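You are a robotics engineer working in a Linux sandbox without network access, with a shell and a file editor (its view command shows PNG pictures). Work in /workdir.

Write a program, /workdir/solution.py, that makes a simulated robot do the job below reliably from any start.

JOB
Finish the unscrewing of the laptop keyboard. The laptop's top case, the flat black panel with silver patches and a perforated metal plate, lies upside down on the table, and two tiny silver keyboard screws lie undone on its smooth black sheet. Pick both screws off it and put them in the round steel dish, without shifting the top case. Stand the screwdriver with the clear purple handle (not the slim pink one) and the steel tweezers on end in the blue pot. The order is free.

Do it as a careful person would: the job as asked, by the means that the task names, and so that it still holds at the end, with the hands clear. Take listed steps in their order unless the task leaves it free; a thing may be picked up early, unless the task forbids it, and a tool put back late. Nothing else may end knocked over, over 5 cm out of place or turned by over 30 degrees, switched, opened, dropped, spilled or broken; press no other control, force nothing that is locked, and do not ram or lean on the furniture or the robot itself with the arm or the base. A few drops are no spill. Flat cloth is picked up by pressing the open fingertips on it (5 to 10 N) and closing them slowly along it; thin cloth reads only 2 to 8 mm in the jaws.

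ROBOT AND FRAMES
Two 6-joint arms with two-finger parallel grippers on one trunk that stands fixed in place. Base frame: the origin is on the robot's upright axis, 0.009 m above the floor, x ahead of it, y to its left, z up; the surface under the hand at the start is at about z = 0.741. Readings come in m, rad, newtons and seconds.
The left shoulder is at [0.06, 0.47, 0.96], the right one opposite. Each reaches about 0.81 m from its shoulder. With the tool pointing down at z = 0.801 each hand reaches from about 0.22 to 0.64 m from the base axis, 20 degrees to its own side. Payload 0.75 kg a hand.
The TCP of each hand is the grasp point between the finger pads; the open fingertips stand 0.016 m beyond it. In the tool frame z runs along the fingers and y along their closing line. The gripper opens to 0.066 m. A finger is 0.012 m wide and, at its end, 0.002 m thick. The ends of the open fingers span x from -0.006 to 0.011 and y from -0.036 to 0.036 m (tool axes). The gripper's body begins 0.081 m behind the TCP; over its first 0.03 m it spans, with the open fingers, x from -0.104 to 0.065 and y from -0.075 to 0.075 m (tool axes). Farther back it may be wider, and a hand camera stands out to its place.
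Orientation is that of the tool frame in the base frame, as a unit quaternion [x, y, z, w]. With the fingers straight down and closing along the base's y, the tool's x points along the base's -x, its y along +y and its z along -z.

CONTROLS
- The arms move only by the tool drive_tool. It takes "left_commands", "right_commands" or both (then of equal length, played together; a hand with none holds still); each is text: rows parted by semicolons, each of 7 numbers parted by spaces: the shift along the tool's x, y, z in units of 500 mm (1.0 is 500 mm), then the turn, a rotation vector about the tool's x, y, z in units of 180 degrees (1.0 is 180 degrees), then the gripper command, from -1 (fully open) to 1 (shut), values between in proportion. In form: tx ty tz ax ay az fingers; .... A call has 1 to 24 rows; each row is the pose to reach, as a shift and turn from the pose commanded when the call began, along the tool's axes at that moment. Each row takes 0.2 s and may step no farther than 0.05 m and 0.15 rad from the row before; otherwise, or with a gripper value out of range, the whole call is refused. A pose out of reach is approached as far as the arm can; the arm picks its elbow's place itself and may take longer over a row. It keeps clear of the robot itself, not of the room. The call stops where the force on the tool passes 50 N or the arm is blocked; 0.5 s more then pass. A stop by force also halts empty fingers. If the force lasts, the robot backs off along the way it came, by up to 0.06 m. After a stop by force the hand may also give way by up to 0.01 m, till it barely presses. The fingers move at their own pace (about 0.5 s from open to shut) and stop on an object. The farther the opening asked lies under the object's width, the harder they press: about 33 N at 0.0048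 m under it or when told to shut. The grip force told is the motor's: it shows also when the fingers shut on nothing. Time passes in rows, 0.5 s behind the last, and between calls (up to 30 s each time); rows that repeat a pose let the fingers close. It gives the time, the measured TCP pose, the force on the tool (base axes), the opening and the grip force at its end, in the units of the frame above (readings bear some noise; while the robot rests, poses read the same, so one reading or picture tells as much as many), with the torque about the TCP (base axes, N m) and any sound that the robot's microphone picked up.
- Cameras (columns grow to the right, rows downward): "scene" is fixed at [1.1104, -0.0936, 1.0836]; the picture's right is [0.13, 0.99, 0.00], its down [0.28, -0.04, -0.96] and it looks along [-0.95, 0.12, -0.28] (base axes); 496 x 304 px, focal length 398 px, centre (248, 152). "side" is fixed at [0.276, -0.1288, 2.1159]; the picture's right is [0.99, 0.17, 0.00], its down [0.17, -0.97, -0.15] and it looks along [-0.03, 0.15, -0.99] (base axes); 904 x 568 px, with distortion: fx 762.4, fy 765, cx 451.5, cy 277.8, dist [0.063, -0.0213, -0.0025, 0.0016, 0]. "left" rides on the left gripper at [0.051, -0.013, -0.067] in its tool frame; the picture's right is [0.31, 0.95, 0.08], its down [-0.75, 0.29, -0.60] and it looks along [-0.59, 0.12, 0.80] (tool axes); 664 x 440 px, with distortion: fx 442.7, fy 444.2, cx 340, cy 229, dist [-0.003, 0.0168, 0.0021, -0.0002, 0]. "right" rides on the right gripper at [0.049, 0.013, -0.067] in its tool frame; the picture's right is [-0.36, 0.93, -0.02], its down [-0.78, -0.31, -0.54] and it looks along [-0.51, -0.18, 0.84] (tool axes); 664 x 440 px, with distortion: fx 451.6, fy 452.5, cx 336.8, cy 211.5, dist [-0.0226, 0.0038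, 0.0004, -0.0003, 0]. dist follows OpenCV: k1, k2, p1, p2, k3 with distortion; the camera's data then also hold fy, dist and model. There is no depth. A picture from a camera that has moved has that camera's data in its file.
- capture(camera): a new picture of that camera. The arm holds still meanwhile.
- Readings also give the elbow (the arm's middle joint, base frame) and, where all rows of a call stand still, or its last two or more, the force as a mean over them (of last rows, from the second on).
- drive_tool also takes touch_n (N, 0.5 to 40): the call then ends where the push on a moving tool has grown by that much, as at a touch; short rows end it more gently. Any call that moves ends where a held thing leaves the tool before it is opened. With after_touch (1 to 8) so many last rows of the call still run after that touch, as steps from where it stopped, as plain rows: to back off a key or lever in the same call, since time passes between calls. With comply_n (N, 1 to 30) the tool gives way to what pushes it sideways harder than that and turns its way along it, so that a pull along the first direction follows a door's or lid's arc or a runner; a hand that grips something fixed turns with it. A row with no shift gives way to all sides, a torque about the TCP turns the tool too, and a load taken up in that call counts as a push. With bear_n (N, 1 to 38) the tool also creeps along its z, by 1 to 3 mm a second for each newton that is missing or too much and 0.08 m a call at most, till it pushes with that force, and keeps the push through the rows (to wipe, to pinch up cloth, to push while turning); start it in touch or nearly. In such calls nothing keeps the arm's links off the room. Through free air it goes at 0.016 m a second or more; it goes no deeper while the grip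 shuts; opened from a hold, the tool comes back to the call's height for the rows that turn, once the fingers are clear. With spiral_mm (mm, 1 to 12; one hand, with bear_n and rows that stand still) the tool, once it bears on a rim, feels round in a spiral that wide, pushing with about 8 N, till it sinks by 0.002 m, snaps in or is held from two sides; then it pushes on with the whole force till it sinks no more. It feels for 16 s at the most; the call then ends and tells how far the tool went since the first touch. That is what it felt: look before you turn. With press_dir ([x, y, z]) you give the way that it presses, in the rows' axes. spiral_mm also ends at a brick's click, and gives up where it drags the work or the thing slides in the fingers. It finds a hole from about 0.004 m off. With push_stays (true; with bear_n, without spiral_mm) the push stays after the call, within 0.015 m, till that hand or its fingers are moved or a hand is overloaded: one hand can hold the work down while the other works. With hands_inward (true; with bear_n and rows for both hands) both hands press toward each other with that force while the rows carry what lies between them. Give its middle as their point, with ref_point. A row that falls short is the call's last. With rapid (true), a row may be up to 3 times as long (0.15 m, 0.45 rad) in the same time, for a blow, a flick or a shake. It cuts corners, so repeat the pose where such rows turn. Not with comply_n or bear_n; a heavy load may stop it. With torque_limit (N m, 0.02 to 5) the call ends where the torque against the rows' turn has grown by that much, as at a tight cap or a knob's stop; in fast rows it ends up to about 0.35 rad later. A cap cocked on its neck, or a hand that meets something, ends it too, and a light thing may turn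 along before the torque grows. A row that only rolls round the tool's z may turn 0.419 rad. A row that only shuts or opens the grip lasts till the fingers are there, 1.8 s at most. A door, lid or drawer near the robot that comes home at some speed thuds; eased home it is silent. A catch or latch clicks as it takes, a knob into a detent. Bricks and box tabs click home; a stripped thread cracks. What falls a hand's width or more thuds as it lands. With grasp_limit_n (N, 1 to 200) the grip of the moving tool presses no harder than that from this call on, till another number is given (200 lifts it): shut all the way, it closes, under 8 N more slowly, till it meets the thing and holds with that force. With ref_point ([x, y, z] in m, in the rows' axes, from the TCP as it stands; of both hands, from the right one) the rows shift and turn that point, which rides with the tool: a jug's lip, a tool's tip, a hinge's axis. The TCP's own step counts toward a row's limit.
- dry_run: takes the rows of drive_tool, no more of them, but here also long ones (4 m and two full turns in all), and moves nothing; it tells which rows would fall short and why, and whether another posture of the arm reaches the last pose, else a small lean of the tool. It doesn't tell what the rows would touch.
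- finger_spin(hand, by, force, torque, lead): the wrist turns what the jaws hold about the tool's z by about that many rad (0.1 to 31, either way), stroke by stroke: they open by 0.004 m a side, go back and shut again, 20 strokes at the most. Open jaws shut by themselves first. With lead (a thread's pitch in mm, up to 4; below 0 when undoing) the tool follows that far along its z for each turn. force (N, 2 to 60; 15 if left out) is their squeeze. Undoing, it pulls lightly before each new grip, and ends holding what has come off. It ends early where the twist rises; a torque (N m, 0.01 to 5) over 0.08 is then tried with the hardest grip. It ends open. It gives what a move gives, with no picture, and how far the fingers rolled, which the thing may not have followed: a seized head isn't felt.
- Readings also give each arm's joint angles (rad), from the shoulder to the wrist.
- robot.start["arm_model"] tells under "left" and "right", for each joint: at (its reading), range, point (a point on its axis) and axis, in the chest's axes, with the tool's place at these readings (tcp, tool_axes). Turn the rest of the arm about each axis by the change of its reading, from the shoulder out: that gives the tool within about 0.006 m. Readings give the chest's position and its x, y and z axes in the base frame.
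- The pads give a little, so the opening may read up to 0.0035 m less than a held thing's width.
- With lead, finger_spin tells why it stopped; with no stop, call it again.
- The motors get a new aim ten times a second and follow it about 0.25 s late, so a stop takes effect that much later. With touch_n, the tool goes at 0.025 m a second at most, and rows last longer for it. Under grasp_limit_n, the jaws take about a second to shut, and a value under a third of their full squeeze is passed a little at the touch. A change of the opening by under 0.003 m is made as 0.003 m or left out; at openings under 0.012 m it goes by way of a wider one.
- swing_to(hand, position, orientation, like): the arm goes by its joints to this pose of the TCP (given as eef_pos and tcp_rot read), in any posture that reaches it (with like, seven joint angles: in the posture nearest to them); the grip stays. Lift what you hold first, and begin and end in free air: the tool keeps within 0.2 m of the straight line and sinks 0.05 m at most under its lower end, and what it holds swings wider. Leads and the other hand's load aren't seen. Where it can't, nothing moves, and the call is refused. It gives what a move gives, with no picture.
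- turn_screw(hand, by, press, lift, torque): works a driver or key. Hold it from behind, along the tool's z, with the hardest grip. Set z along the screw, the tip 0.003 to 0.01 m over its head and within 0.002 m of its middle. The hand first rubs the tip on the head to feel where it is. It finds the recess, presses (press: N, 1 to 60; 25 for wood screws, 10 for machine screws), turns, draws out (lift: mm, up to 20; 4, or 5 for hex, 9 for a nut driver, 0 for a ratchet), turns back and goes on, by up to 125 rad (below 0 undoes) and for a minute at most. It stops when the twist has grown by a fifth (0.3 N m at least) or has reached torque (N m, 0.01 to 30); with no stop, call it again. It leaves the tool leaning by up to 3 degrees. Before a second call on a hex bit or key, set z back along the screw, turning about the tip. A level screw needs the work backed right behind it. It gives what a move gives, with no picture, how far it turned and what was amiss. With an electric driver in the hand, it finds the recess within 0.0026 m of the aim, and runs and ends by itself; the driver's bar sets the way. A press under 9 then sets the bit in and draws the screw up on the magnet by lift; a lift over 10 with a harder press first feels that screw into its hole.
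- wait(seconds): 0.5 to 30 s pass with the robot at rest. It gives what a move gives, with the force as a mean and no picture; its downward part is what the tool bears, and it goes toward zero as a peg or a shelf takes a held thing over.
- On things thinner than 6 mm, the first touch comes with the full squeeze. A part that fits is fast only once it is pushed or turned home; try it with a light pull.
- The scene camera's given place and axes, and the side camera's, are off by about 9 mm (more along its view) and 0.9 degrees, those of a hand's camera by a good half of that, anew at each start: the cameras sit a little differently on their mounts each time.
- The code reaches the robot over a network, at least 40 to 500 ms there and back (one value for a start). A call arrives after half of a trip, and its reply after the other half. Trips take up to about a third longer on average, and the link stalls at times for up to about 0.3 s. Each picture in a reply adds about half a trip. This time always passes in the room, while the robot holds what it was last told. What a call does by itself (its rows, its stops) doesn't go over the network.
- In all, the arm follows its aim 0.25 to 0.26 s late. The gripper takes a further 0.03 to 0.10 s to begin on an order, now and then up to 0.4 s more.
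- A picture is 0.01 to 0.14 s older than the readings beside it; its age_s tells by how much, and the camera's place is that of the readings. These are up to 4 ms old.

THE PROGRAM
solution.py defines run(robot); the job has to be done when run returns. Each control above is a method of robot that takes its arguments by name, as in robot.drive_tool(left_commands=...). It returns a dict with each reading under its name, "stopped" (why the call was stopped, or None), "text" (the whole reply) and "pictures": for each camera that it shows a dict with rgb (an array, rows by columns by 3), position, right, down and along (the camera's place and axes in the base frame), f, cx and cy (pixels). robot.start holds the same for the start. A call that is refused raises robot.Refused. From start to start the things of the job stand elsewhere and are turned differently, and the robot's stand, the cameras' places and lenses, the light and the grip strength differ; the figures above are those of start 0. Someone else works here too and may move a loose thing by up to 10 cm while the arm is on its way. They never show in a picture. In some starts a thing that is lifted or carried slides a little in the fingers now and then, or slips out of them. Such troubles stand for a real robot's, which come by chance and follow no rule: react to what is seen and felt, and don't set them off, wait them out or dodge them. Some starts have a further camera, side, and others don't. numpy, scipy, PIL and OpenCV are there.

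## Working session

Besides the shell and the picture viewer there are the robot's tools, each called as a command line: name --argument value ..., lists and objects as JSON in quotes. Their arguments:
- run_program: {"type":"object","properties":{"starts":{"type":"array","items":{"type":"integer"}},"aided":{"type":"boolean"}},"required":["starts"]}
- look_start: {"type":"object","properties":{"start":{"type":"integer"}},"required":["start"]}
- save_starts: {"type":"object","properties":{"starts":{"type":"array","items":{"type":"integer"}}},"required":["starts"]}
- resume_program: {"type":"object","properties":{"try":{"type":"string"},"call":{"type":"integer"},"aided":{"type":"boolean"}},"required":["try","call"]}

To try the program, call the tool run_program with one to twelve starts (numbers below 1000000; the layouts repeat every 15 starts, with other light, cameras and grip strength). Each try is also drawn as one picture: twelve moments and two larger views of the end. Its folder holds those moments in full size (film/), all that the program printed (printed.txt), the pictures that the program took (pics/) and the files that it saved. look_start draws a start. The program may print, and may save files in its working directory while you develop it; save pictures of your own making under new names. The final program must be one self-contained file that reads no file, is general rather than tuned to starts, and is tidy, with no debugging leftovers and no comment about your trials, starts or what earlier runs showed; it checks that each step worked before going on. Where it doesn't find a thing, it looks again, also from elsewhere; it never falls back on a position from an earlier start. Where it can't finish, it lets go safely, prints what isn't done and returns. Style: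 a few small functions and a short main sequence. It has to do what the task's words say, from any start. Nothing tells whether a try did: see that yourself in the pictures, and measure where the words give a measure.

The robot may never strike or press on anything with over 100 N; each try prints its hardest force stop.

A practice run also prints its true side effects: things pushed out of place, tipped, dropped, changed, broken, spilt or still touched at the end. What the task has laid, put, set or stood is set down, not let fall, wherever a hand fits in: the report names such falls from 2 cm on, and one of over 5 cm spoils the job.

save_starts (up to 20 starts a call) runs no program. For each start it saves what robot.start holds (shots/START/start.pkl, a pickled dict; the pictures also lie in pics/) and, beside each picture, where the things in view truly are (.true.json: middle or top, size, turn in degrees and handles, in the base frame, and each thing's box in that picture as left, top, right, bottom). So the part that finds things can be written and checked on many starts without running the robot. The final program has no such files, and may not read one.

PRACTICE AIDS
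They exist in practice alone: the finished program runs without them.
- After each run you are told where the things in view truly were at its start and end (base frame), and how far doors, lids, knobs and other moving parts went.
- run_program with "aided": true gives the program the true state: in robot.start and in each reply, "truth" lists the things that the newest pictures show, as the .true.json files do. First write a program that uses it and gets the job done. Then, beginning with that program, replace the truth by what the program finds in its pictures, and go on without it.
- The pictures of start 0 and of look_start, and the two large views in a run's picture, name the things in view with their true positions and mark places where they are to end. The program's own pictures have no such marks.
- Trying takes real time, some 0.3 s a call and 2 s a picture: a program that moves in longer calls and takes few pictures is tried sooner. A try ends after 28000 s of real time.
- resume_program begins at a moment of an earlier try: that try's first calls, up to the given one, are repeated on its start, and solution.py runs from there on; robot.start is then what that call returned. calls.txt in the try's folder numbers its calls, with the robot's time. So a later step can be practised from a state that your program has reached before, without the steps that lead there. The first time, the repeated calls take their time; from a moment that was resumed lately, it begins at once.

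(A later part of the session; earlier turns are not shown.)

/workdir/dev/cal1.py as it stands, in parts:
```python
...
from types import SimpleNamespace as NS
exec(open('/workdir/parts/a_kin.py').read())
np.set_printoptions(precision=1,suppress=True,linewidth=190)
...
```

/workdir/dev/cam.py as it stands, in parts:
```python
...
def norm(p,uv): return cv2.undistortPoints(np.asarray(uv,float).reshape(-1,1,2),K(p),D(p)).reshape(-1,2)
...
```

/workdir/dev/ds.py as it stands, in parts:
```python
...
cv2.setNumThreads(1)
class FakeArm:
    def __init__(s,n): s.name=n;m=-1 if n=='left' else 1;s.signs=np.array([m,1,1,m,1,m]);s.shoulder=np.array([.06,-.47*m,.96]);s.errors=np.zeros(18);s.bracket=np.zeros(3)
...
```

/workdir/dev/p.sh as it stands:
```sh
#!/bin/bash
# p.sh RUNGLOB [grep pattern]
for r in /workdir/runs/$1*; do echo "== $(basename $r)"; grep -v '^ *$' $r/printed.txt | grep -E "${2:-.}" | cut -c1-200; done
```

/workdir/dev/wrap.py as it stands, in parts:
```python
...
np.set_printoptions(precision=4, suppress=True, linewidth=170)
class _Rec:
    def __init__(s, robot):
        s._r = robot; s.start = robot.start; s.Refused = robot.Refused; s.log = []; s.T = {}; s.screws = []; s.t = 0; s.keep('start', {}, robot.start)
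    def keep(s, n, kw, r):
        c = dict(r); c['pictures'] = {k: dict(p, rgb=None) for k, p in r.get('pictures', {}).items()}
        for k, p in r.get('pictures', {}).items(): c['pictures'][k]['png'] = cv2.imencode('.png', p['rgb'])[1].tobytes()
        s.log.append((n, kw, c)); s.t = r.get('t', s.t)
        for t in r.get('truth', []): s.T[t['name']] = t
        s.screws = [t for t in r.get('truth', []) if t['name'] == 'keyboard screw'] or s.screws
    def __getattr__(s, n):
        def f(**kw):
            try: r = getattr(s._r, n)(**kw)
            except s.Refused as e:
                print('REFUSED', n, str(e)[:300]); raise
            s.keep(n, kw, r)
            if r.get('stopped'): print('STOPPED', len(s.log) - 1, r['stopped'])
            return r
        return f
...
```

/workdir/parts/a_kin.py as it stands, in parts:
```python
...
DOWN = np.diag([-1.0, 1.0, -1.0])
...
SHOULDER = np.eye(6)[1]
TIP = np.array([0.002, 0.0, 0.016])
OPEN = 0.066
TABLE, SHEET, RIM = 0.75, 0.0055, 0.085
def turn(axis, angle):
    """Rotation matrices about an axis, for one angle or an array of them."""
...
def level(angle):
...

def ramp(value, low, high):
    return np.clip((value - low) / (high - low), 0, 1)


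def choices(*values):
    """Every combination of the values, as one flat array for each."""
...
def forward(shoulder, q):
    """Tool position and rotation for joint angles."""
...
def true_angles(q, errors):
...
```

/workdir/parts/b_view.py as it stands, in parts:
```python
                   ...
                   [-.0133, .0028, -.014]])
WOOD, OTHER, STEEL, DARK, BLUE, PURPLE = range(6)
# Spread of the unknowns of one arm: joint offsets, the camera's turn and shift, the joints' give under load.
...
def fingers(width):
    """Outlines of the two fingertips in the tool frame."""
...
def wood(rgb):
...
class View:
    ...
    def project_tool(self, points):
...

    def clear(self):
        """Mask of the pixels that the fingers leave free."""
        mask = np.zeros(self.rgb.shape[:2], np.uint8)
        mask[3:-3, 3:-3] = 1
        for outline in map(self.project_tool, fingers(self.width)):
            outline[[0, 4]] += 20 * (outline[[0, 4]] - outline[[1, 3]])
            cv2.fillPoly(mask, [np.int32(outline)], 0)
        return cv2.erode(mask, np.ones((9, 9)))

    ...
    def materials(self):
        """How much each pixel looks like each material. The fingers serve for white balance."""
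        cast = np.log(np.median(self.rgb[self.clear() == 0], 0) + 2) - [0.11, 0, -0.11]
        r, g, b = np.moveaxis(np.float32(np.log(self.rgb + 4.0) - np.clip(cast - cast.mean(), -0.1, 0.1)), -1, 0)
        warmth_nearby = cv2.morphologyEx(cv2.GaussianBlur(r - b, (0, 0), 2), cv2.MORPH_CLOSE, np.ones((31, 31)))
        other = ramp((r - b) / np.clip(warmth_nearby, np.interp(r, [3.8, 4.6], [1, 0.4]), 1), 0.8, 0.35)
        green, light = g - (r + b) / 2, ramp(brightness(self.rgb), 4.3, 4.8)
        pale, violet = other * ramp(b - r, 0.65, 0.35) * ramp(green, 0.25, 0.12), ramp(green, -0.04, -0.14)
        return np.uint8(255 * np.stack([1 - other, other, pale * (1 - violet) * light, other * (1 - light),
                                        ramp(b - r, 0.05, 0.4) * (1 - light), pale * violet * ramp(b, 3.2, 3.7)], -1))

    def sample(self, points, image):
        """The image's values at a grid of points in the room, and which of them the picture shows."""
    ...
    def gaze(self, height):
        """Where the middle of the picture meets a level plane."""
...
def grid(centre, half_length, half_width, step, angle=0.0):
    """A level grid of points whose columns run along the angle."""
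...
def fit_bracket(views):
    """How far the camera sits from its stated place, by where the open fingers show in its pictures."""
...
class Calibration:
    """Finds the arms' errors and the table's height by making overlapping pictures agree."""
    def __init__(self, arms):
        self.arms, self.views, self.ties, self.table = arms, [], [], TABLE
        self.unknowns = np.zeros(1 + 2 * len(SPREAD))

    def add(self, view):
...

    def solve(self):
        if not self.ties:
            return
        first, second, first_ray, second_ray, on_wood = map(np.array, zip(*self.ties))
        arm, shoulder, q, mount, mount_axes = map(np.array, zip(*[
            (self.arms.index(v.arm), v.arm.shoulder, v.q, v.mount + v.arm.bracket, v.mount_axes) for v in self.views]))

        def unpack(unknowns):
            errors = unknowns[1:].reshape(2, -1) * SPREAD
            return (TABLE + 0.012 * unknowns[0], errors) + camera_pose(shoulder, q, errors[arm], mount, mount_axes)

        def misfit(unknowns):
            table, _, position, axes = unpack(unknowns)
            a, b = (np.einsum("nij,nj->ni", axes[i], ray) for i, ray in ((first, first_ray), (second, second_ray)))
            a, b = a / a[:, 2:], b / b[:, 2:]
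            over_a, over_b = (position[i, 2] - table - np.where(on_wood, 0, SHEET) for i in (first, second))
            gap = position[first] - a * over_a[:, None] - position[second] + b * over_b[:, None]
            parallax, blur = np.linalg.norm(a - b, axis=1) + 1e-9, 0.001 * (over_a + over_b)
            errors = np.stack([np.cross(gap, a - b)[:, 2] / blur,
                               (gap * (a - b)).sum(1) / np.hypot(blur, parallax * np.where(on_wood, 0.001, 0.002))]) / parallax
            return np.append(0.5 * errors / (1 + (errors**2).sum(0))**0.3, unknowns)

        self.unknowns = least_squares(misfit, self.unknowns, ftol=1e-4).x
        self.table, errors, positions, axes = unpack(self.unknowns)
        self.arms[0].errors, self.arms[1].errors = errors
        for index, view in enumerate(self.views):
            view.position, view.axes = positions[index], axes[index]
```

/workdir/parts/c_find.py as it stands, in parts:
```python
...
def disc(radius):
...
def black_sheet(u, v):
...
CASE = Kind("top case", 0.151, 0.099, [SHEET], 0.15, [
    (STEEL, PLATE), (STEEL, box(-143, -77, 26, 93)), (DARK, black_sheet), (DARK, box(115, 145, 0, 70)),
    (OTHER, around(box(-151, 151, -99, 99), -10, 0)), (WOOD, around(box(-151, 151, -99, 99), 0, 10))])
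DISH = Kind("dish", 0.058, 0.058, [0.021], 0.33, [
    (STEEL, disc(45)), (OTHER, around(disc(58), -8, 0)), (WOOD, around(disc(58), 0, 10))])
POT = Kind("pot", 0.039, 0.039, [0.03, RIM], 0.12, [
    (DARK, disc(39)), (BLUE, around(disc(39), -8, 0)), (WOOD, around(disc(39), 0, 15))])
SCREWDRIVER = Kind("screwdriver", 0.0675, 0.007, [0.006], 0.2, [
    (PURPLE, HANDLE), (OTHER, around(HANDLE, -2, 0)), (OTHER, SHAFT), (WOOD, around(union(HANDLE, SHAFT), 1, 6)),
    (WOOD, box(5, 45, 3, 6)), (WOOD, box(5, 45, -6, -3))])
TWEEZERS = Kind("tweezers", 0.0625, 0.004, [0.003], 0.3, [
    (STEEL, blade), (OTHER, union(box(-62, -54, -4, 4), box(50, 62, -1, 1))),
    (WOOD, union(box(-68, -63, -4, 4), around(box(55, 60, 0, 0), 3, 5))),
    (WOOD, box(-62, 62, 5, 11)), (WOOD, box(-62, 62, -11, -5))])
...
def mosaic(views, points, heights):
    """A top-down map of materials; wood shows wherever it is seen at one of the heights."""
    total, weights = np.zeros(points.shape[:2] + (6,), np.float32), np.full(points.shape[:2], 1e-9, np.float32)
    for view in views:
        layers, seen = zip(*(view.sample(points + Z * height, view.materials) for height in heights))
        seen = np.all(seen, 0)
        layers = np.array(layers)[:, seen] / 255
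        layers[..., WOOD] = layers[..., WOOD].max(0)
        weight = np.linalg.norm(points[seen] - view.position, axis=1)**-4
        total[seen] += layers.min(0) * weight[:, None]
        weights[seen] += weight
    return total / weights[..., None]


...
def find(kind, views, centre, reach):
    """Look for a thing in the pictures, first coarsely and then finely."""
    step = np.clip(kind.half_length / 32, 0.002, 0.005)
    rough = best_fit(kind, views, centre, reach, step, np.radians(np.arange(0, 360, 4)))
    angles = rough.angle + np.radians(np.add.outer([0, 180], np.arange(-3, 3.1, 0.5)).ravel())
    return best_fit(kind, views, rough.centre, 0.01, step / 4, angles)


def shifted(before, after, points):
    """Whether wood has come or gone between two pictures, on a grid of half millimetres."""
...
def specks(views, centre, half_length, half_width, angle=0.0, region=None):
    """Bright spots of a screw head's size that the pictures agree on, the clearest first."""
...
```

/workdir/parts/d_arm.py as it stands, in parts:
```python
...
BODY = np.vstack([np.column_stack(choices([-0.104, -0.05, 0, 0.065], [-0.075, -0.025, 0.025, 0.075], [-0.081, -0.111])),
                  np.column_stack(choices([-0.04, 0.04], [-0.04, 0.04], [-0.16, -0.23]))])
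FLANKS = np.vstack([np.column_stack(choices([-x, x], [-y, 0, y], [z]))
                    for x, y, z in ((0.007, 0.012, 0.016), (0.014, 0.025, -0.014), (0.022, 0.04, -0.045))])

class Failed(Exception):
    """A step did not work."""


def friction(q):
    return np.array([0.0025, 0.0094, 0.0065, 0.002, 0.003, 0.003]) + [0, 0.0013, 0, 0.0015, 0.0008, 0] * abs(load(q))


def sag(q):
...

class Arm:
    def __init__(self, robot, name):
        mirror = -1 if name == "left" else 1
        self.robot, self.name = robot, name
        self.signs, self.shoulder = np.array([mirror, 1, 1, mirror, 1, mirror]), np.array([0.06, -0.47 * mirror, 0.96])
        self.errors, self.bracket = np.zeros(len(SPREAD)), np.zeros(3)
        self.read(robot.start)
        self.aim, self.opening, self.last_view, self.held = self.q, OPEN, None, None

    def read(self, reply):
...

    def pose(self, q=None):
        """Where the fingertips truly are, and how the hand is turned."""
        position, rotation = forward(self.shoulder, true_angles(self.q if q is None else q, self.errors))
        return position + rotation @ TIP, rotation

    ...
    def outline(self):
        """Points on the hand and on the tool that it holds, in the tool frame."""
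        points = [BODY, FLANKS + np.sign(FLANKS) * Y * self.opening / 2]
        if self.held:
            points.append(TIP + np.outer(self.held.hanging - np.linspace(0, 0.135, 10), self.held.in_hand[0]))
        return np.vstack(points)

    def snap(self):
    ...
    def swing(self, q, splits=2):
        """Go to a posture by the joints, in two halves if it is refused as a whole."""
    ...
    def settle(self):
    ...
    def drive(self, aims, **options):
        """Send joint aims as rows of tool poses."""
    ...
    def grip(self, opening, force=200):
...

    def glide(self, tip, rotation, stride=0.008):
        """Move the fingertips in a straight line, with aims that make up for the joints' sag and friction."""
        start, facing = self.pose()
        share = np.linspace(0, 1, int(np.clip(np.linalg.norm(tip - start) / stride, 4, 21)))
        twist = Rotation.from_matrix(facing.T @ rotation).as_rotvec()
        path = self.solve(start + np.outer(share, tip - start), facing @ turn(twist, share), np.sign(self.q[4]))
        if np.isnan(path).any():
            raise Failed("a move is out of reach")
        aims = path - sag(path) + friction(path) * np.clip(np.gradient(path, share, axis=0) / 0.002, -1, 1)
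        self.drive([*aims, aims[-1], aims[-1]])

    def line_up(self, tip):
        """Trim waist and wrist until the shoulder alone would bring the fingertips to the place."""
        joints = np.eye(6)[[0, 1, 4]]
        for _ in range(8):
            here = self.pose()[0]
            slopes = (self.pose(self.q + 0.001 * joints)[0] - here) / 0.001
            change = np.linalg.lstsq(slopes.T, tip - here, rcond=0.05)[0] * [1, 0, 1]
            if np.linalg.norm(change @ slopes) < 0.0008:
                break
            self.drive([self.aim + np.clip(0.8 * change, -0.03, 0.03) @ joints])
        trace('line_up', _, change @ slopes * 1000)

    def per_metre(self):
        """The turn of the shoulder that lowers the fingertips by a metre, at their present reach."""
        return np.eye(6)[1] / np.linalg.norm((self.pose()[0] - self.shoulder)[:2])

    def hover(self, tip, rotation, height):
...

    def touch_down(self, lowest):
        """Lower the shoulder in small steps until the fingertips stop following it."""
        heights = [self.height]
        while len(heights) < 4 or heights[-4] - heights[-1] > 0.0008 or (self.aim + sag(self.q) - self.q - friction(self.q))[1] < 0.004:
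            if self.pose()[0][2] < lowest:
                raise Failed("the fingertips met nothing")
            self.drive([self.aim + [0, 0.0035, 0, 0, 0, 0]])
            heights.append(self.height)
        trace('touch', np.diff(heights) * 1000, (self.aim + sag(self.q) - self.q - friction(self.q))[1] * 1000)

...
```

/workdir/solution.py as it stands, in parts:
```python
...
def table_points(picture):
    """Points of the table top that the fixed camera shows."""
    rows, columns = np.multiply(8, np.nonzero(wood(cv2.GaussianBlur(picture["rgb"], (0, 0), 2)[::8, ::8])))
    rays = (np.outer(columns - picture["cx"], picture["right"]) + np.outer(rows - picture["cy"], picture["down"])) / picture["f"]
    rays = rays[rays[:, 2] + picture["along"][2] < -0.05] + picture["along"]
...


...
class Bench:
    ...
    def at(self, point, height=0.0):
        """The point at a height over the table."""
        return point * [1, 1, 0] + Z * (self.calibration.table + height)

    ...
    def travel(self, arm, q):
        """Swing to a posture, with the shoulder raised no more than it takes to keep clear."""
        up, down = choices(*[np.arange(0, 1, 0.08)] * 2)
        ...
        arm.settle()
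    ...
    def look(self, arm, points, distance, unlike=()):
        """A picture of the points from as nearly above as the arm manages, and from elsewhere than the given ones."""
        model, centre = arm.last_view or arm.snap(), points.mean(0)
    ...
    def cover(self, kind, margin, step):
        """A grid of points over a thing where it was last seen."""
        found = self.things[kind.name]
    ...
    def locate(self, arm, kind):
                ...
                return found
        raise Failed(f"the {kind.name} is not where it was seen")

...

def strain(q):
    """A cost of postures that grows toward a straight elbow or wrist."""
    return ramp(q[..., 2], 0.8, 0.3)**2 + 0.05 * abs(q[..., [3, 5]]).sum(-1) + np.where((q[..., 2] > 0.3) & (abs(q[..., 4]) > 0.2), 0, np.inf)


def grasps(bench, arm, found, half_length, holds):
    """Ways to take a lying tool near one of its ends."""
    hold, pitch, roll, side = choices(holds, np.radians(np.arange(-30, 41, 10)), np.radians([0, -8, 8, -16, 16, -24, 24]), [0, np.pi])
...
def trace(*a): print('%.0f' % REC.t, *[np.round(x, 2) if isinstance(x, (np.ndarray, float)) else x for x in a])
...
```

```bash
cd /workdir && python - <<'EOF'
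s=open('parts/b_view.py').read()
s=s.replace("WOOD, OTHER, STEEL, DARK, BLUE, PURPLE = range(6)","WOOD, OTHER, STEEL, DARK, BLUE, PURPLE, SURELY_WOOD = range(7)")
s=s.replace("pale * violet * ramp(b, 3.2, 3.7)], -1))","pale * violet * ramp(b, 3.2, 3.7),\n                                        wood(self.rgb)], -1))")
s=s.replace("def clear(self):","def clear(self, width=None):").replace("fingers(self.width)):","fingers(width or self.width)):")
s=s.replace("self.arms, self.views, self.ties, self.table = arms, [], [], TABLE","self.arms, self.views, self.ties, self.touches, self.table = arms, [], [], [], TABLE")
s=s.replace('''            table, _, position, axes = unpack(unknowns)
''','''            table, errors, position, axes = unpack(unknowns)
            felt = [(fingertips(hand.shoulder, posture, errors[self.arms.index(hand)])[0][2] - table - height) / 0.0007
                    for hand, posture, height in self.touches]
''').replace('''            errors = np.stack([np.cross''','''            seen = np.stack([np.cross''').replace('''                               (gap * (a - b))''','''                             (gap * (a - b))''')
s=s.replace("return np.append(0.5 * errors / (1 + (errors**2).sum(0))**0.3, unknowns)","return np.r_[(0.5 * seen / (1 + (seen**2).sum(0))**0.3).ravel(), felt, unknowns]")
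open('parts/b_view.py','w').write(s)

s=open('parts/a_kin.py').read()
s+='''

def fingertips(shoulder, q, errors):
    """Where the fingertips truly are at these joint readings, and how the hand is turned."""
    position, rotation = forward(shoulder, true_angles(q, errors))
    return position + rotation @ TIP, rotation
'''
s=s.replace('''def ramp(''','''def apart(a, b):
    """Distance as seen from above."""
    return np.linalg.norm((a - b)[..., :2], axis=-1)


def ramp(''')
open('parts/a_kin.py','w').write(s)

s=open('parts/c_find.py').read()
s=s.replace("+ (6,), np.float32)","+ (7,), np.float32)")
open('parts/c_find.py','w').write(s)

s=open('parts/d_arm.py').read()
a=s.index('    def pose(');b=s.index('    def solve(')
s=s[:a]+'''    def pose(self, q=None):
        return fingertips(self.shoulder, self.q if q is None else q, self.errors)

'''+s[b:]
s=s.replace("self.held.hanging - np.linspace(0, 0.135, 10)","self.held.hanging * np.linspace(-0.3, 1, 10)")
s=s.replace("np.eye(6)[1] / np.linalg.norm((self.pose()[0] - self.shoulder)[:2])","SHOULDER / apart(self.pose()[0], self.shoulder)")
s=s.replace("< 0.0008:\n                break","< 0.001:\n                break").replace("0.8 * change","0.7 * change")
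a=s.index('    def touch_down(')
s=s[:a]+'''    def lead(self):
        """How far the shoulder's aim lies below the one at which it would push neither way."""
        return (self.aim + sag(self.q) - self.q)[1]

    def touch_down(self, lowest):
        """Lower the shoulder in small steps until the fingertips stop following it, then ease off."""
        heights = [self.height]
        while len(heights) < 4 or heights[-4] - heights[-1] > 0.0008 or self.lead() < friction(self.q)[1] + 0.004:
            if self.pose()[0][2] < lowest:
                raise Failed("the fingertips met nothing")
            self.drive([self.aim + 0.0035 * SHOULDER])
            heights.append(self.height)
        trace('touch', np.diff(heights) * 1000, (self.lead() - friction(self.q)[1]) * 1000)
        self.drive([self.aim - (self.lead() + 0.3 * friction(self.q)[1]) * SHOULDER])
        trace('eased', (self.height - heights[-1]) * 1000)

    def lift(self, height):
        """Rise by the shoulder alone, which drags nothing along."""
        rise = (self.lead() + friction(self.q)[1]) * SHOULDER + height * self.per_metre()
        self.drive(np.linspace(self.aim, self.aim - rise, 8)[1:])

    def check_hold(self):
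        if self.width < 0.0012:
            raise Failed("the fingers are empty")
'''
s=s.replace('''class Arm:''','''def strain(q):
    """A cost of postures that grows toward a straight elbow and rules out a straight wrist."""
    usable = (q[..., 2] > 0.3) & (abs(q[..., 4]) > 0.2)
    return np.where(usable, ramp(q[..., 2], 0.8, 0.3)**2 + 0.05 * abs(q[..., [3, 5]]).sum(-1), np.inf)


class Arm:''')
s=s.replace('''class Failed''','''# Where the fingertips take a thing, the hand's axes in the thing's frame, and how much of it hangs below them.
Grasp = namedtuple("Grasp", "tip rotation in_hand hanging")


class Failed''').replace("])\n\n\n# Where","])\n# Where")
open('parts/d_arm.py','w').write(s)
EOF
cat > parts/e_bench.py <<'EOF'


# ---------------------------------------------------------------- the bench: what lies where, and safe ways over it

PARKED = np.array([0, -0.3, 1.6, 0, 1.7, 0])
SWEEP = [[-0.1, 1.5, 0, 2.05, 0], [0.3, 1.05, 0, 2.0, 0], [0.3, 1.05, 0, 1.7, 0]]
CELL = 0.003


def table_points(picture):
    """Points of the table top that the fixed camera shows."""
    rows, columns = np.multiply(8, np.nonzero(wood(cv2.GaussianBlur(picture["rgb"], (0, 0), 2)[::8, ::8])))
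    rays = (np.outer(columns - picture["cx"], picture["right"]) + np.outer(rows - picture["cy"], picture["down"])) / picture["f"]
    rays = rays[rays[:, 2] + picture["along"][2] < -0.05] + picture["along"]
    return picture["position"] + rays * (TABLE - picture["position"][2]) / rays[:, 2:]


def cheapest(cost, complaint):
    if not np.isfinite(cost).any():
        raise Failed(complaint)
    return np.nanargmin(cost)


def distances(mask):
    return cv2.distanceTransform(np.uint8(~mask), cv2.DIST_L2, 5) * CELL


class Bench:
    def __init__(self, robot):
        self.robot, self.arms = robot, [Arm(robot, "left"), Arm(robot, "right")]
        self.calibration, self.things, self.cells = Calibration(self.arms), {}, None
        self.standing, self.losses = [], []

    def at(self, point, height=0.0):
        """The point at a height over the table."""
        return point * [1, 1, 0] + Z * (self.calibration.table + height)

    def nearest_arm(self, *points):
        return min(self.arms, key=lambda arm: apart(np.array(points), arm.shoulder).max())

    def on_chart(self, chart, points):
        return map_coordinates(chart, np.moveaxis(points - self.cells[0, 0], -1, 0)[1::-1] / CELL, order=0, mode="nearest")

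    def room(self, tip, rotation, outline, bulky=0.23):
        """The hand's least distance from the trunk and from what is on the table, at each pose."""
        points = tip[..., None, :] + (outline - TIP) @ np.swapaxes(rotation, -1, -2)
        height = points[..., 2] - self.calibration.table
        gaps = [height - 0.025, (abs(points - [0, 0, 0.8]) - [0.18, 0.6, 0.035]).max(-1)]
        if self.things:
            gaps += [np.maximum(apart(points, self.things[POT.name].centre) - POT.half_width, height - RIM),
                     np.maximum(self.on_chart(self.to_bulky, points), height - bulky)]
            gaps += [np.linalg.norm(points - end, axis=-1) - 0.015 for end in self.standing]
        return np.min(gaps, (0, -1))

    def travel(self, arm, q):
        """Swing to a posture, with the shoulder raised no more than it takes to keep clear."""
        for other in self.arms:
            if other is not arm and q is not PARKED:
                self.park(other)
        up, down = choices(*[np.arange(0, 1, 0.07)] * 2)
        corners = np.broadcast_arrays(arm.q, arm.q - np.outer(up, SHOULDER), q - np.outer(down, SHOULDER), q)
        rise, over, sink = (np.minimum(self.room(*arm.pose(np.linspace(a, b, 30)), arm.outline()), 0.035)
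                            for a, b in zip(corners, corners[1:]))
        best = np.argmin(up + down + 300 * (rise[0] - rise.min(0) - over.min(0) + sink[-1] - sink.min(0)))
        for a, b in zip(corners, corners[1:]):
            for stage in np.linspace(a[best], b[best], 1 + int(np.ceil((abs(b - a)[best] * [1, 1, 1, 1, 1, 0.3]).max())))[1:]:
                arm.swing(stage)
        arm.settle()

    def park(self, arm):
        if abs(arm.q - PARKED).max() > 0.1:
            self.travel(arm, PARKED)

    def sweep(self, arm, offset):
        """Pictures of all the table that lies before an arm."""
        table, views = table_points(self.robot.start["pictures"]["scene"]), []
        for index, angle in enumerate(np.radians(np.arange(offset - 140, 81, 9)) * arm.signs[0]):
            if (apart(table, arm.shoulder + 0.5 * level(angle)) < 0.15).sum() > 1:
                self.travel(arm, np.r_[angle, SWEEP[index % 3]])
                views.append(arm.snap())
        if views:
            arm.bracket = fit_bracket(views)
        return views

    def survey(self, offset):
        """Look over the whole table, find the things and chart the free space."""
        views = [view for arm in self.arms for view in self.sweep(arm, offset)]
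        self.calibration.learn(views)
        gazes = np.array([view.gaze(self.calibration.table) for view in views])
        centre, reach = (gazes.min(0) + gazes.max(0)) / 2, np.ptp(gazes, axis=0).max() / 2 + 0.15
        things = {kind.name: find(kind, views, centre, reach) for kind in (CASE, DISH, POT, SCREWDRIVER, TWEEZERS)}
        trace('survey', len(views), *[(k[:3], round(f.score, 2)) for k, f in things.items()])
        self.cells = grid(centre, reach, reach, CELL)
        layers = mosaic(views, self.cells, [0])
        self.to_anything = distances(layers[..., SURELY_WOOD] < 0.5)
        table = cv2.fillConvexPoly(np.zeros(layers.shape[:2]), cv2.convexHull(cv2.findNonZero(np.uint8(self.to_anything > 0.01))), 1)
        unknown = table * layers[..., OTHER] > 0.7
        for kind in (CASE, DISH, POT):
            local = (self.cells - things[kind.name].centre) @ turn(Z, things[kind.name].angle)
            unknown &= (abs(local) - [kind.half_length, kind.half_width, 1]).max(-1) > 0.025
        self.things, self.to_bulky = things, distances(distances(~unknown) > 0.025) - 0.025

    def look(self, arm, points, distance, unlike=()):
        """A picture of the points from as nearly above as the arm manages, and from elsewhere than the given ones."""
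        model, points = arm.last_view or arm.snap(), points.reshape(-1, 3)
        tilt, heading, spin, far = choices(np.arange(0, 0.9, 0.14), *[np.radians(np.arange(0, 360, 30))] * 2, [1, 1.3])
        mount, sight = model.mount + arm.bracket, model.mount_axes @ [0, -0.25 if arm.held else -0.12, 1]
        upright = Rotation.align_vectors([Z, Y], [sight, Y], [100, 1])[0].as_matrix()
        rotation = turn(Z, heading) @ turn(Y, tilt) @ turn(Z, spin) @ DOWN @ upright
        eye = points.mean(0) - distance * far[:, None] * (rotation @ sight)
        tip = eye + rotation @ (TIP - mount)
        if not arm.held and arm.opening < OPEN:
            arm.grip(OPEN)
        q, pixels = arm.solve(tip, rotation), model.project_tool((points - tip[:, None]) @ rotation + TIP)
        hidden = 1 - map_coordinates(model.clear(arm.width), pixels.T[::-1], order=0).mean(0)
        cost = 15 * hidden + tilt + far + strain(q) + 0.1 * abs(q - arm.q).sum(1)
        cost[self.room(tip, rotation, arm.outline()) < 0.04] = np.inf
        for view in unlike:
            cost += 2 * ramp(np.linalg.norm(eye - view.position, axis=1), 0.45 * distance, 0)
        self.travel(arm, q[cheapest(cost, "there is no place to look from")])
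        self.calibration.learn([arm.snap()])
        return arm.last_view

    def cover(self, kind, margin, step):
        """A grid of points over a thing where it was last seen."""
        found = self.things[kind.name]
        return grid(self.at(found.centre, kind.heights[-1]), kind.half_length + margin, kind.half_width + margin, step, found.angle)

    def locate(self, arm, kind):
        """Look at a thing closely, and again from elsewhere until a picture shows all of it. Returns that picture."""
        views, distance = [], 0.25
        for _ in range(4):
            views.append(self.look(arm, self.cover(kind, 0.02, 0.02), distance, views))
            found = find(kind, views[-1:], self.at(self.things[kind.name].centre), 0.2)
            trace('locate', kind.name, found.centre * 1000, np.degrees(found.angle), found.score, truly(kind))
            if found.score < kind.least:
                distance = 0.35
                continue
            self.things[kind.name], distance = found, 0.25
            if views[-1].sample(self.cover(kind, 0.006, 0.004), views[-1].rgb)[1].mean() > 0.97:
                return views[-1]
        raise Lost(f"the {kind.name} is not where it was seen")

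    def approach(self, arm, tip, rotation):
        """Bring the fingertips to just over a place."""
        self.travel(arm, arm.solve(tip, rotation) - SHOULDER * 0.06 / apart(tip, arm.shoulder))
        arm.hover(tip, rotation, 0.014)

    def pick(self, arm, grasp, force):
        """From just over a thing: touch down around it, close and lift."""
        arm.touch_down(grasp.tip[2] - 0.012)
        touch = arm, arm.q, grasp.tip[2] - self.calibration.table
        trace('at', (arm.pose()[0] - grasp.tip) @ grasp.rotation * 1000)
        arm.grip(0, force)
        trace('width', arm.width * 1000)
        arm.check_hold()
        arm.held = grasp
        arm.lift(0.04)
        arm.check_hold()
        self.calibration.touches.append(touch)

    def set_down(self, arm, tip, rotation):
        """Put what is held on the surface at a place."""
        self.approach(arm, tip, rotation)
        arm.touch_down(tip[2] - 0.012)
        arm.release()
        arm.lift(0.06)
EOF
cat > parts/f_screws.py <<'EOF'


# ---------------------------------------------------------------- the screws

HEAD = 0.003


def reach_down(bench, arm, point, headings):
    """The most nearly upright turn of the hand that reaches a low point."""
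    tilt, heading = choices(np.arange(0, 0.8, 0.05), headings)
    rotation = turn(np.cross(point - arm.shoulder, Z) / apart(point, arm.shoulder), tilt) @ turn(Z, heading) @ DOWN
    tip = point + np.outer(0.005 * tilt, Z)
    room = bench.room(tip, rotation, BODY, bulky=0)
    cost = 3 * tilt + strain(arm.solve(tip, rotation)) + np.where(room > 0.005, 2 * ramp(room, 0.03, 0), np.inf)
    best = cheapest(cost, "the place is out of reach")
    return tip[best], rotation[best]


def find_screw(bench, arm):
    """The place of a screw that fell on the way, or else of one on the black sheet."""
    case = bench.things[CASE.name]
    sheet = grid(bench.at(case.centre + turn(Z, case.angle) @ [0, -0.05, 0], SHEET), 0.12, 0.03, 0.03, case.angle)
    views = []
    for _ in range(4):
        views.append(bench.look(arm, sheet, 0.26, views))
        case = find(CASE, bench.calibration.views, bench.at(case.centre), 0.02)
        if len(views) > 1 and case.score > CASE.least:
            bench.things[CASE.name] = case
            heads = specks(views, bench.at(case.centre, SHEET + HEAD), 0.15, 0.085, case.angle, lambda u, v: black_sheet(u, v) + 1)
            trace('case', case.centre * 1000, np.degrees(case.angle), case.score, np.array(heads).ravel() * 1000, truly(CASE))
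            if heads:
                return heads[0] - HEAD * Z
    raise Lost("no loose screw is to be seen")


def move_screw(bench, side):
    """Pinch up one screw and set it down in the dish, a little to one side of its middle."""
    case = bench.things[CASE.name]
    arm = bench.nearest_arm(case.centre, bench.things[DISH.name].centre)
    dish_view = bench.locate(arm, DISH)
    screw = find_screw(bench, arm)
    tip, rotation = reach_down(bench, arm, screw, case.angle + np.array([-0.5, 0.5]) * np.pi)
    arm.grip(0.014)
    bench.approach(arm, tip, rotation)
    heads = specks([arm.snap()], screw + HEAD * Z, 0.012, 0.012, region=disc(5))
    trace('hover', [(h - screw - HEAD * Z) @ rotation * 1000 for h in heads])
    if not heads:
        raise Failed("the screw is not between the fingers")
    tip = tip + (heads[0] - HEAD * Z - screw) / 2
    arm.line_up(tip)
    bench.pick(arm, Grasp(tip, rotation, np.eye(3), 0.0), 7)
    arm.snap(); trace('picked', truly(CASE))
    spot = bench.at(bench.things[DISH.name].centre + 0.012 * side * level(case.angle), 0.002)
    bench.set_down(arm, *reach_down(bench, arm, spot, np.radians(np.arange(0, 360, 15))))
    bench.locate(arm, DISH)
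EOF
cat > parts/g_tools.py <<'EOF'


# ---------------------------------------------------------------- the screwdriver and the tweezers

# Where each may be held, measured from its middle toward its point, and the cost of holding it there.
HOLDS = {TWEEZERS.name: {-0.042: 0, -0.052: 0.3, 0.036: 0.3, 0.046: 1}, SCREWDRIVER.name: {-0.042: 0, 0.048: 3}}
POT_FLOOR = 0.003


def grasps(bench, arm, kind):
    """The ways in which an arm can take a lying tool near one of its ends, each with its cost."""
    found = bench.things[kind.name]
    hold, pitch, roll, side = choices(list(HOLDS[kind.name]), np.radians(np.arange(-35, 41, 5)),
                                      np.radians(np.arange(-24, 25, 4)), [0, np.pi])
    in_hand = turn(X, roll) @ turn(Y, -pitch) @ turn(Z, side) @ DOWN
    rotation = turn(Z, found.angle + np.pi * (hold > 0)) @ in_hand
    tip = bench.at(found.centre) + np.outer(hold, level(found.angle)) + np.outer(0.005 * abs(pitch) + 0.012 * abs(roll), Z)
    room = bench.room(tip, rotation, BODY, bulky=0)
    cost = (strain(arm.solve(tip, rotation)) + pitch**2 + 10 * abs(roll) + [HOLDS[kind.name][h] for h in hold]
            + np.where(room > 0, ramp(room, 0.02, 0), np.inf))
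    return [(cost[i], Grasp(tip[i], rotation[i], in_hand[i], kind.half_length + abs(hold[i])))
            for i in np.argsort(cost)[:80] if cost[i] < np.inf]


def insertion(bench, arm, grasp):
    """The cost, the pose and the posture high above it, of the best way to stand a held tool on the pot's floor."""
    heading, lean, flip = choices(np.radians(np.arange(0, 360, 5)), [-0.3, -0.2, 0.2, 0.3], [1, -1])
    frame = turn(Z, heading) @ turn(Y, np.pi / 2 + lean)
    up, rotation = -frame[..., 0], frame @ grasp.in_hand
    tip = bench.at(bench.things[POT.name].centre - 0.03 * up, POT_FLOOR) + grasp.hanging * up
    low, high = (arm.solve(tip + Z * rise, rotation, flip) for rise in (0, 0.12))
    room = np.min([bench.room(tip + Z * rise, rotation, np.vstack([BODY, FLANKS]), bulky=0) for rise in (0, 0.025, 0.05)], 0)
    cost = (strain(low) + strain(high) + 0.5 * np.nan_to_num(abs(high - low).max(1))**2 - abs(lean)
            + np.where(room > 0.004, 2 * ramp(room, 0.025, 0), np.inf) + 2 * ramp(bench.room(tip, rotation, BODY), 0.02, 0))
    best = np.argmin(cost)
    return cost[best], tip[best], rotation[best], high[best]


def best_grasp(bench, arms, kind):
    """The arm and grasp for a tool; one that cannot go on to the pot is the last resort."""
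    options = [(cost + min(insertion(bench, arm, grasp)[0], 20), arm, grasp) for arm in arms for cost, grasp in grasps(bench, arm, kind)]
    if not options:
        raise Failed(f"the {kind.name} is out of reach")
    cost, arm, grasp = min(options, key=lambda option: option[0])
    trace('plan', cost, arm.name, grasp.hanging, np.degrees(np.arcsin(grasp.in_hand[:2, 2])), grasp.in_hand[0, 0])
    return arm, grasp


def pass_on(bench, arm):
    """Lay the held tool on a free spot from which the arm nearer to the pot can take it."""
    grasp, taker = arm.held, bench.nearest_arm(bench.things[POT.name].centre)
    spots = bench.cells[::5, ::5][bench.to_anything[::5, ::5] > 0.025]
    spots = spots[(apart(spots, arm.shoulder) < 0.72) & (apart(spots, taker.shoulder) < 0.78)]
    index, angle = choices(range(len(spots)), np.radians(np.arange(0, 360, 15)))
    tip, rotation = spots[index] * [1, 1, 0] + Z * grasp.tip[2], turn(Z, angle) @ grasp.in_hand
    free = np.min([bench.on_chart(bench.to_anything, tip + length * level(angle)) for length in np.arange(-0.02, 0.12, 0.02)], 0)
    taking = np.min([strain(taker.solve(tip + 0.08 * end * level(angle), turn(Z, angle + end * np.pi) @ turn(Y, -pitch) @ DOWN)) + pitch
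                     for end in (0, 1) for pitch in (0, 0.25, 0.5)], 0)
    cost = strain(arm.solve(tip, rotation)) + 2 * taking + 2 * ramp(free, 0.05, 0.015) + apart(tip, grasp.tip)
    best = cheapest(np.where((free > 0.015) & (bench.room(tip, rotation, BODY) > 0), cost, np.inf), "there is no free spot between the arms")
    trace('pass', tip[best], np.degrees(angle[best]), free[best], taking[best], cost[best])
    bench.set_down(arm, tip[best], rotation[best])


def take_tool(bench, kind):
    arm, _ = best_grasp(bench, bench.arms, kind)
    if apart(bench.things[POT.name].centre, arm.shoulder) < 0.84:
        bench.locate(arm, POT)
    view = bench.locate(arm, kind)
    _, grasp = best_grasp(bench, [arm], kind)
    arm.grip(2 * kind.half_width + 0.014)
    bench.approach(arm, grasp.tip, grasp.rotation)
    if shifted(view, arm.snap(), bench.cover(kind, 0.015, 0.0005)):
        raise Failed(f"the {kind.name} has been moved")
    bench.pick(arm, grasp, 25)
    return arm


def stand_tool(bench, kind):
    """Stand a tool on end in the pot, passing it to the other arm if need be."""
    arm = take_tool(bench, kind)
    if insertion(bench, arm, arm.held)[0] == np.inf:
        pass_on(bench, arm)
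        arm = take_tool(bench, kind)
    cost, tip, rotation, high = insertion(bench, arm, arm.held)
    if cost == np.inf:
        raise Failed("the pot is out of reach")
    bench.travel(arm, high)
    arm.glide(tip, rotation, 0.006)
    arm.check_hold()
    bench.robot.capture(camera='scene'); trace('down', cost, rotation[:, 2], (arm.pose()[0] - tip) * 1000, truly(kind))
    arm.release()
    arm.glide(tip + 0.07 * Z - 0.02 * rotation[:, 2], rotation)
    bench.locate(arm, POT); trace('END', truly(kind), truly(POT))
EOF
cat > parts/h_main.py <<'EOF'


# ---------------------------------------------------------------- the job

def let_go(bench, arm):
    """After a failed step: put back what is still held and get clear of the table."""
    if arm.held and arm.width > 0.0012:
        try:
            bench.set_down(arm, arm.held.tip, arm.held.rotation)
        except (Failed, bench.robot.Refused) as trouble:
            print(f"Could not put it back: {trouble}")
    if arm.opening == 0:
        arm.release()
    if arm.pose()[0][2] < bench.calibration.table + 0.05:
        arm.lift(0.06)


def attempt(bench, name, step, *details):
    """Try a step a few times, and tell whether it worked."""
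    for _ in range(5):
        try:
            step(bench, *details)
            return True
        except (Failed, bench.robot.Refused) as trouble:
            print(f"{name}: {trouble}")
            for arm in bench.arms:
                let_go(bench, arm)
            if isinstance(trouble, Lost):
                break
    return False


def run(robot):
    bench = Bench(robot)
    steps = [("first screw into the dish", move_screw, -1), ("second screw into the dish", move_screw, 1),
             ("tweezers into the pot", stand_tool, TWEEZERS), ("screwdriver into the pot", stand_tool, SCREWDRIVER)]
    for offset in (0, 13):
        if steps and attempt(bench, "survey", Bench.survey, offset):
            steps = [step for step in steps if not attempt(bench, *step)]
    for arm in bench.arms:
        attempt(bench, "hands clear", Bench.park, arm)
    print("Not done: " + ", ".join(step[0] for step in steps) if steps else "Done.")
EOF
python - <<'EOF'
s=open('parts/d_arm.py').read()
s=s.replace('''def friction(q)''','''class Lost(Failed):
    """A thing has to be looked for all over the table."""


def friction(q)''')
s=s.replace('''    def glide(''','''    def release(self):
        self.grip(self.width + 0.014)
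        self.held = None

    def glide(''')
open('parts/d_arm.py','w').write(s)
s=open('parts/b_view.py').read()
s=s.replace('''    def solve(self):
        if not self.ties:
            return
''','''    def learn(self, views):
        for view in views:
            self.add(view)
        if self.ties:
            self.solve()

    def solve(self):
''')
open('parts/b_view.py','w').write(s)
s=open('dev/wrap.py').read()
s=s.replace("class _Rec:",'''def trace(*a): print('%.0f' % REC.t, *[np.round(x, 2 if np.max(np.abs(x), initial=0) < 20 else 1) if isinstance(x, (np.ndarray, float, np.floating)) else x for x in a])
def truly(kind):
    t = REC.T.get({'top case': 'laptop top case', 'dish': 'steel screw dish', 'pot': 'blue tool pot', 'screwdriver': 'clear purple screwdriver', 'tweezers': 'steel tweezers'}[kind.name])
    return '<%d %d %d y%s t%s z%s>' % (*np.round(np.multiply(t['centre'], 1000)), t.get('yaw'), t.get('tilt'), t.get('foot_top_z')) if t else ''
class _Rec:''')
open('dev/wrap.py','w').write(s)
s=open('dev/ds.py').read()
s=s.replace("class FakeArm","def trace(*a): pass\ndef truly(k): return ''\nclass FakeArm")
open('dev/ds.py','w').write(s)
EOF
cat parts/*.py dev/wrap.py > solution.py; python -c "import solution"
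```

```text
(no output)
```

run_program --starts '[0,28]' --aided true

```text
start 0: the program ran to its end; ended at 1203 s after 718 calls; force stops 0; side effects: none; picture: runs/012_start0/film.png
truly, at the start (base frame, m): steel screw dish middle [0.303, 0.1, 0.752], turned -54.0 degrees; clear purple screwdriver middle [0.244, 0.242, 0.746], turned -50.0 degrees; blue tool pot middle [0.48, 0.105, 0.784], turned -110.0 degrees; steel tweezers middle [0.521, -0.175, 0.742], turned -3.0 degrees; old laptop keyboard middle [0.336, -0.203, 0.744], turned -84.0 degrees; touchpad ribbon fold middle [0.389, -0.127, 0.751], turned to -0.0 degrees (shut 0.0, open 80.0); keyboard ribbon fold middle [0.415, -0.181, 0.757], turned to -1.6 degrees (shut 0.0, open 80.0); keyboard ribbon end middle [0.43, -0.177, 0.762], turned to -0.0 degrees (shut 0.0, open 80.0); touchpad ribbon end middle [0.4, -0.108, 0.756], turned to -0.0 degrees (shut 0.0, open 80.0); laptop top case middle [0.343, -0.201, 0.745], turned -84.0 degrees; keyboard ribbon root middle [0.405, -0.184, 0.752], turned to -1.8 degrees (shut 0.0, open 80.0); silver foil tape middle [0.371, -0.22, 0.747], turned to -0.0 degrees (shut 0.0, open 150.0); touchpad ribbon root middle [0.402, -0.152, 0.749], turned to -0.5 degrees (shut 0.0, open 80.0); tweezer leaf middle [0.516, -0.175, 0.746], turned to -0.0 degrees (shut 0.0, open 3.0); right laptop speaker middle [0.579, 0.163, 0.748], turned -91.0 degrees; left laptop speaker middle [0.588, 0.283, 0.748], turned -91.0 degrees
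truly, at the end (base frame, m): steel screw dish middle [0.303, 0.1, 0.752], turned -54.0 degrees; clear purple screwdriver middle [0.244, 0.242, 0.746], turned -50.0 degrees; blue tool pot middle [0.48, 0.105, 0.784], turned -110.0 degrees; steel tweezers middle [0.484, 0.109, 0.796], turned -135.0 degrees
truly, parts that move: touchpad ribbon fold turns from 0 (shut) to 80 (open) degrees: -0 at the start, -0 to -0 on the way, -0 at the end; keyboard ribbon fold turns from 0 (shut) to 80 (open) degrees: -1.6 at the start, -1.6 to -1.6 on the way, -1.6 at the end; keyboard ribbon end turns from 0 (shut) to 80 (open) degrees: -0 at the start, -0 to -0 on the way, -0 at the end; touchpad ribbon end turns from 0 (shut) to 80 (open) degrees: -0 at the start, -0 to -0 on the way, -0 at the end; keyboard ribbon root turns from 0 (shut) to 80 (open) degrees: -1.8 at the start, -1.8 to -1.8 on the way, -1.8 at the end; silver foil tape turns from 0 (shut) to 150 (open) degrees: -0 at the start, -0 to -0 on the way, -0 at the end; touchpad ribbon root turns from 0 (shut) to 80 (open) degrees: -0.5 at the start, -0.5 to -0.5 on the way, -0.5 at the end; tweezer leaf turns from 0 (shut) to 3 (open) degrees: -0 at the start, -0 to 0.3 on the way, -0 at the end

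start 28: the program ran to its end; ended at 613 s after 470 calls; force stops 0; side effects: none; picture: runs/012_start28/film.png
truly, at the start (base frame, m): steel screw dish middle [0.445, 0.067, 0.762], turned -79.0 degrees; clear purple screwdriver middle [0.461, 0.203, 0.756], turned 129.0 degrees; blue tool pot middle [0.62, 0.166, 0.793], turned 119.0 degrees; steel tweezers middle [0.599, -0.158, 0.751], turned 100.0 degrees; old laptop keyboard middle [0.406, -0.196, 0.754], turned -97.0 degrees; laptop top case middle [0.413, -0.195, 0.755], turned -97.0 degrees; touchpad ribbon fold middle [0.475, -0.134, 0.761], turned to -0.0 degrees (shut 0.0, open 80.0); touchpad ribbon end middle [0.49, -0.117, 0.766], turned to -0.0 degrees (shut 0.0, open 80.0); silver foil tape middle [0.436, -0.22, 0.757], turned to -0.0 degrees (shut 0.0, open 150.0); touchpad ribbon root middle [0.482, -0.161, 0.759], turned to -0.5 degrees (shut 0.0, open 80.0); keyboard ribbon root middle [0.477, -0.193, 0.762], turned to -1.8 degrees (shut 0.0, open 80.0); keyboard ribbon fold middle [0.488, -0.193, 0.767], turned to -1.6 degrees (shut 0.0, open 80.0); keyboard ribbon end middle [0.503, -0.192, 0.772], turned to -0.0 degrees (shut 0.0, open 80.0); right laptop speaker middle [0.712, 0.113, 0.758], turned -90.0 degrees; left laptop speaker middle [0.719, 0.233, 0.758], turned -90.0 degrees
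truly, at the end (base frame, m): steel screw dish middle [0.441, 0.071, 0.762], turned -79.0 degrees; clear purple screwdriver middle [0.632, 0.163, 0.808], turned 137.0 degrees; blue tool pot middle [0.623, 0.165, 0.793], turned 119.0 degrees; steel tweezers middle [0.622, 0.156, 0.807], turned 132.0 degrees
truly, parts that move: touchpad ribbon fold turns from 0 (shut) to 80 (open) degrees: -0 at the start, -0.4 to -0 on the way, -0.4 at the end; touchpad ribbon end turns from 0 (shut) to 80 (open) degrees: -0 at the start, -0.1 to -0 on the way, -0.1 at the end; silver foil tape turns from 0 (shut) to 150 (open) degrees: -0 at the start, -0 to -0 on the way, -0 at the end; touchpad ribbon root turns from 0 (shut) to 80 (open) degrees: -0.5 at the start, -0.9 to -0.5 on the way, -0.9 at the end; keyboard ribbon root turns from 0 (shut) to 80 (open) degrees: -1.8 at the start, -2.3 to -1.8 on the way, -2.3 at the end; keyboard ribbon fold turns from 0 (shut) to 80 (open) degrees: -1.6 at the start, -2.2 to -1.6 on the way, -2.2 at the end; keyboard ribbon end turns from 0 (shut) to 80 (open) degrees: -0 at the start, -0.2 to -0 on the way, -0.2 at the end; tweezer leaf turns from 0 (shut) to 3 (open) degrees: -0 at the start, -0 to 2.7 on the way, -0 at the end
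```

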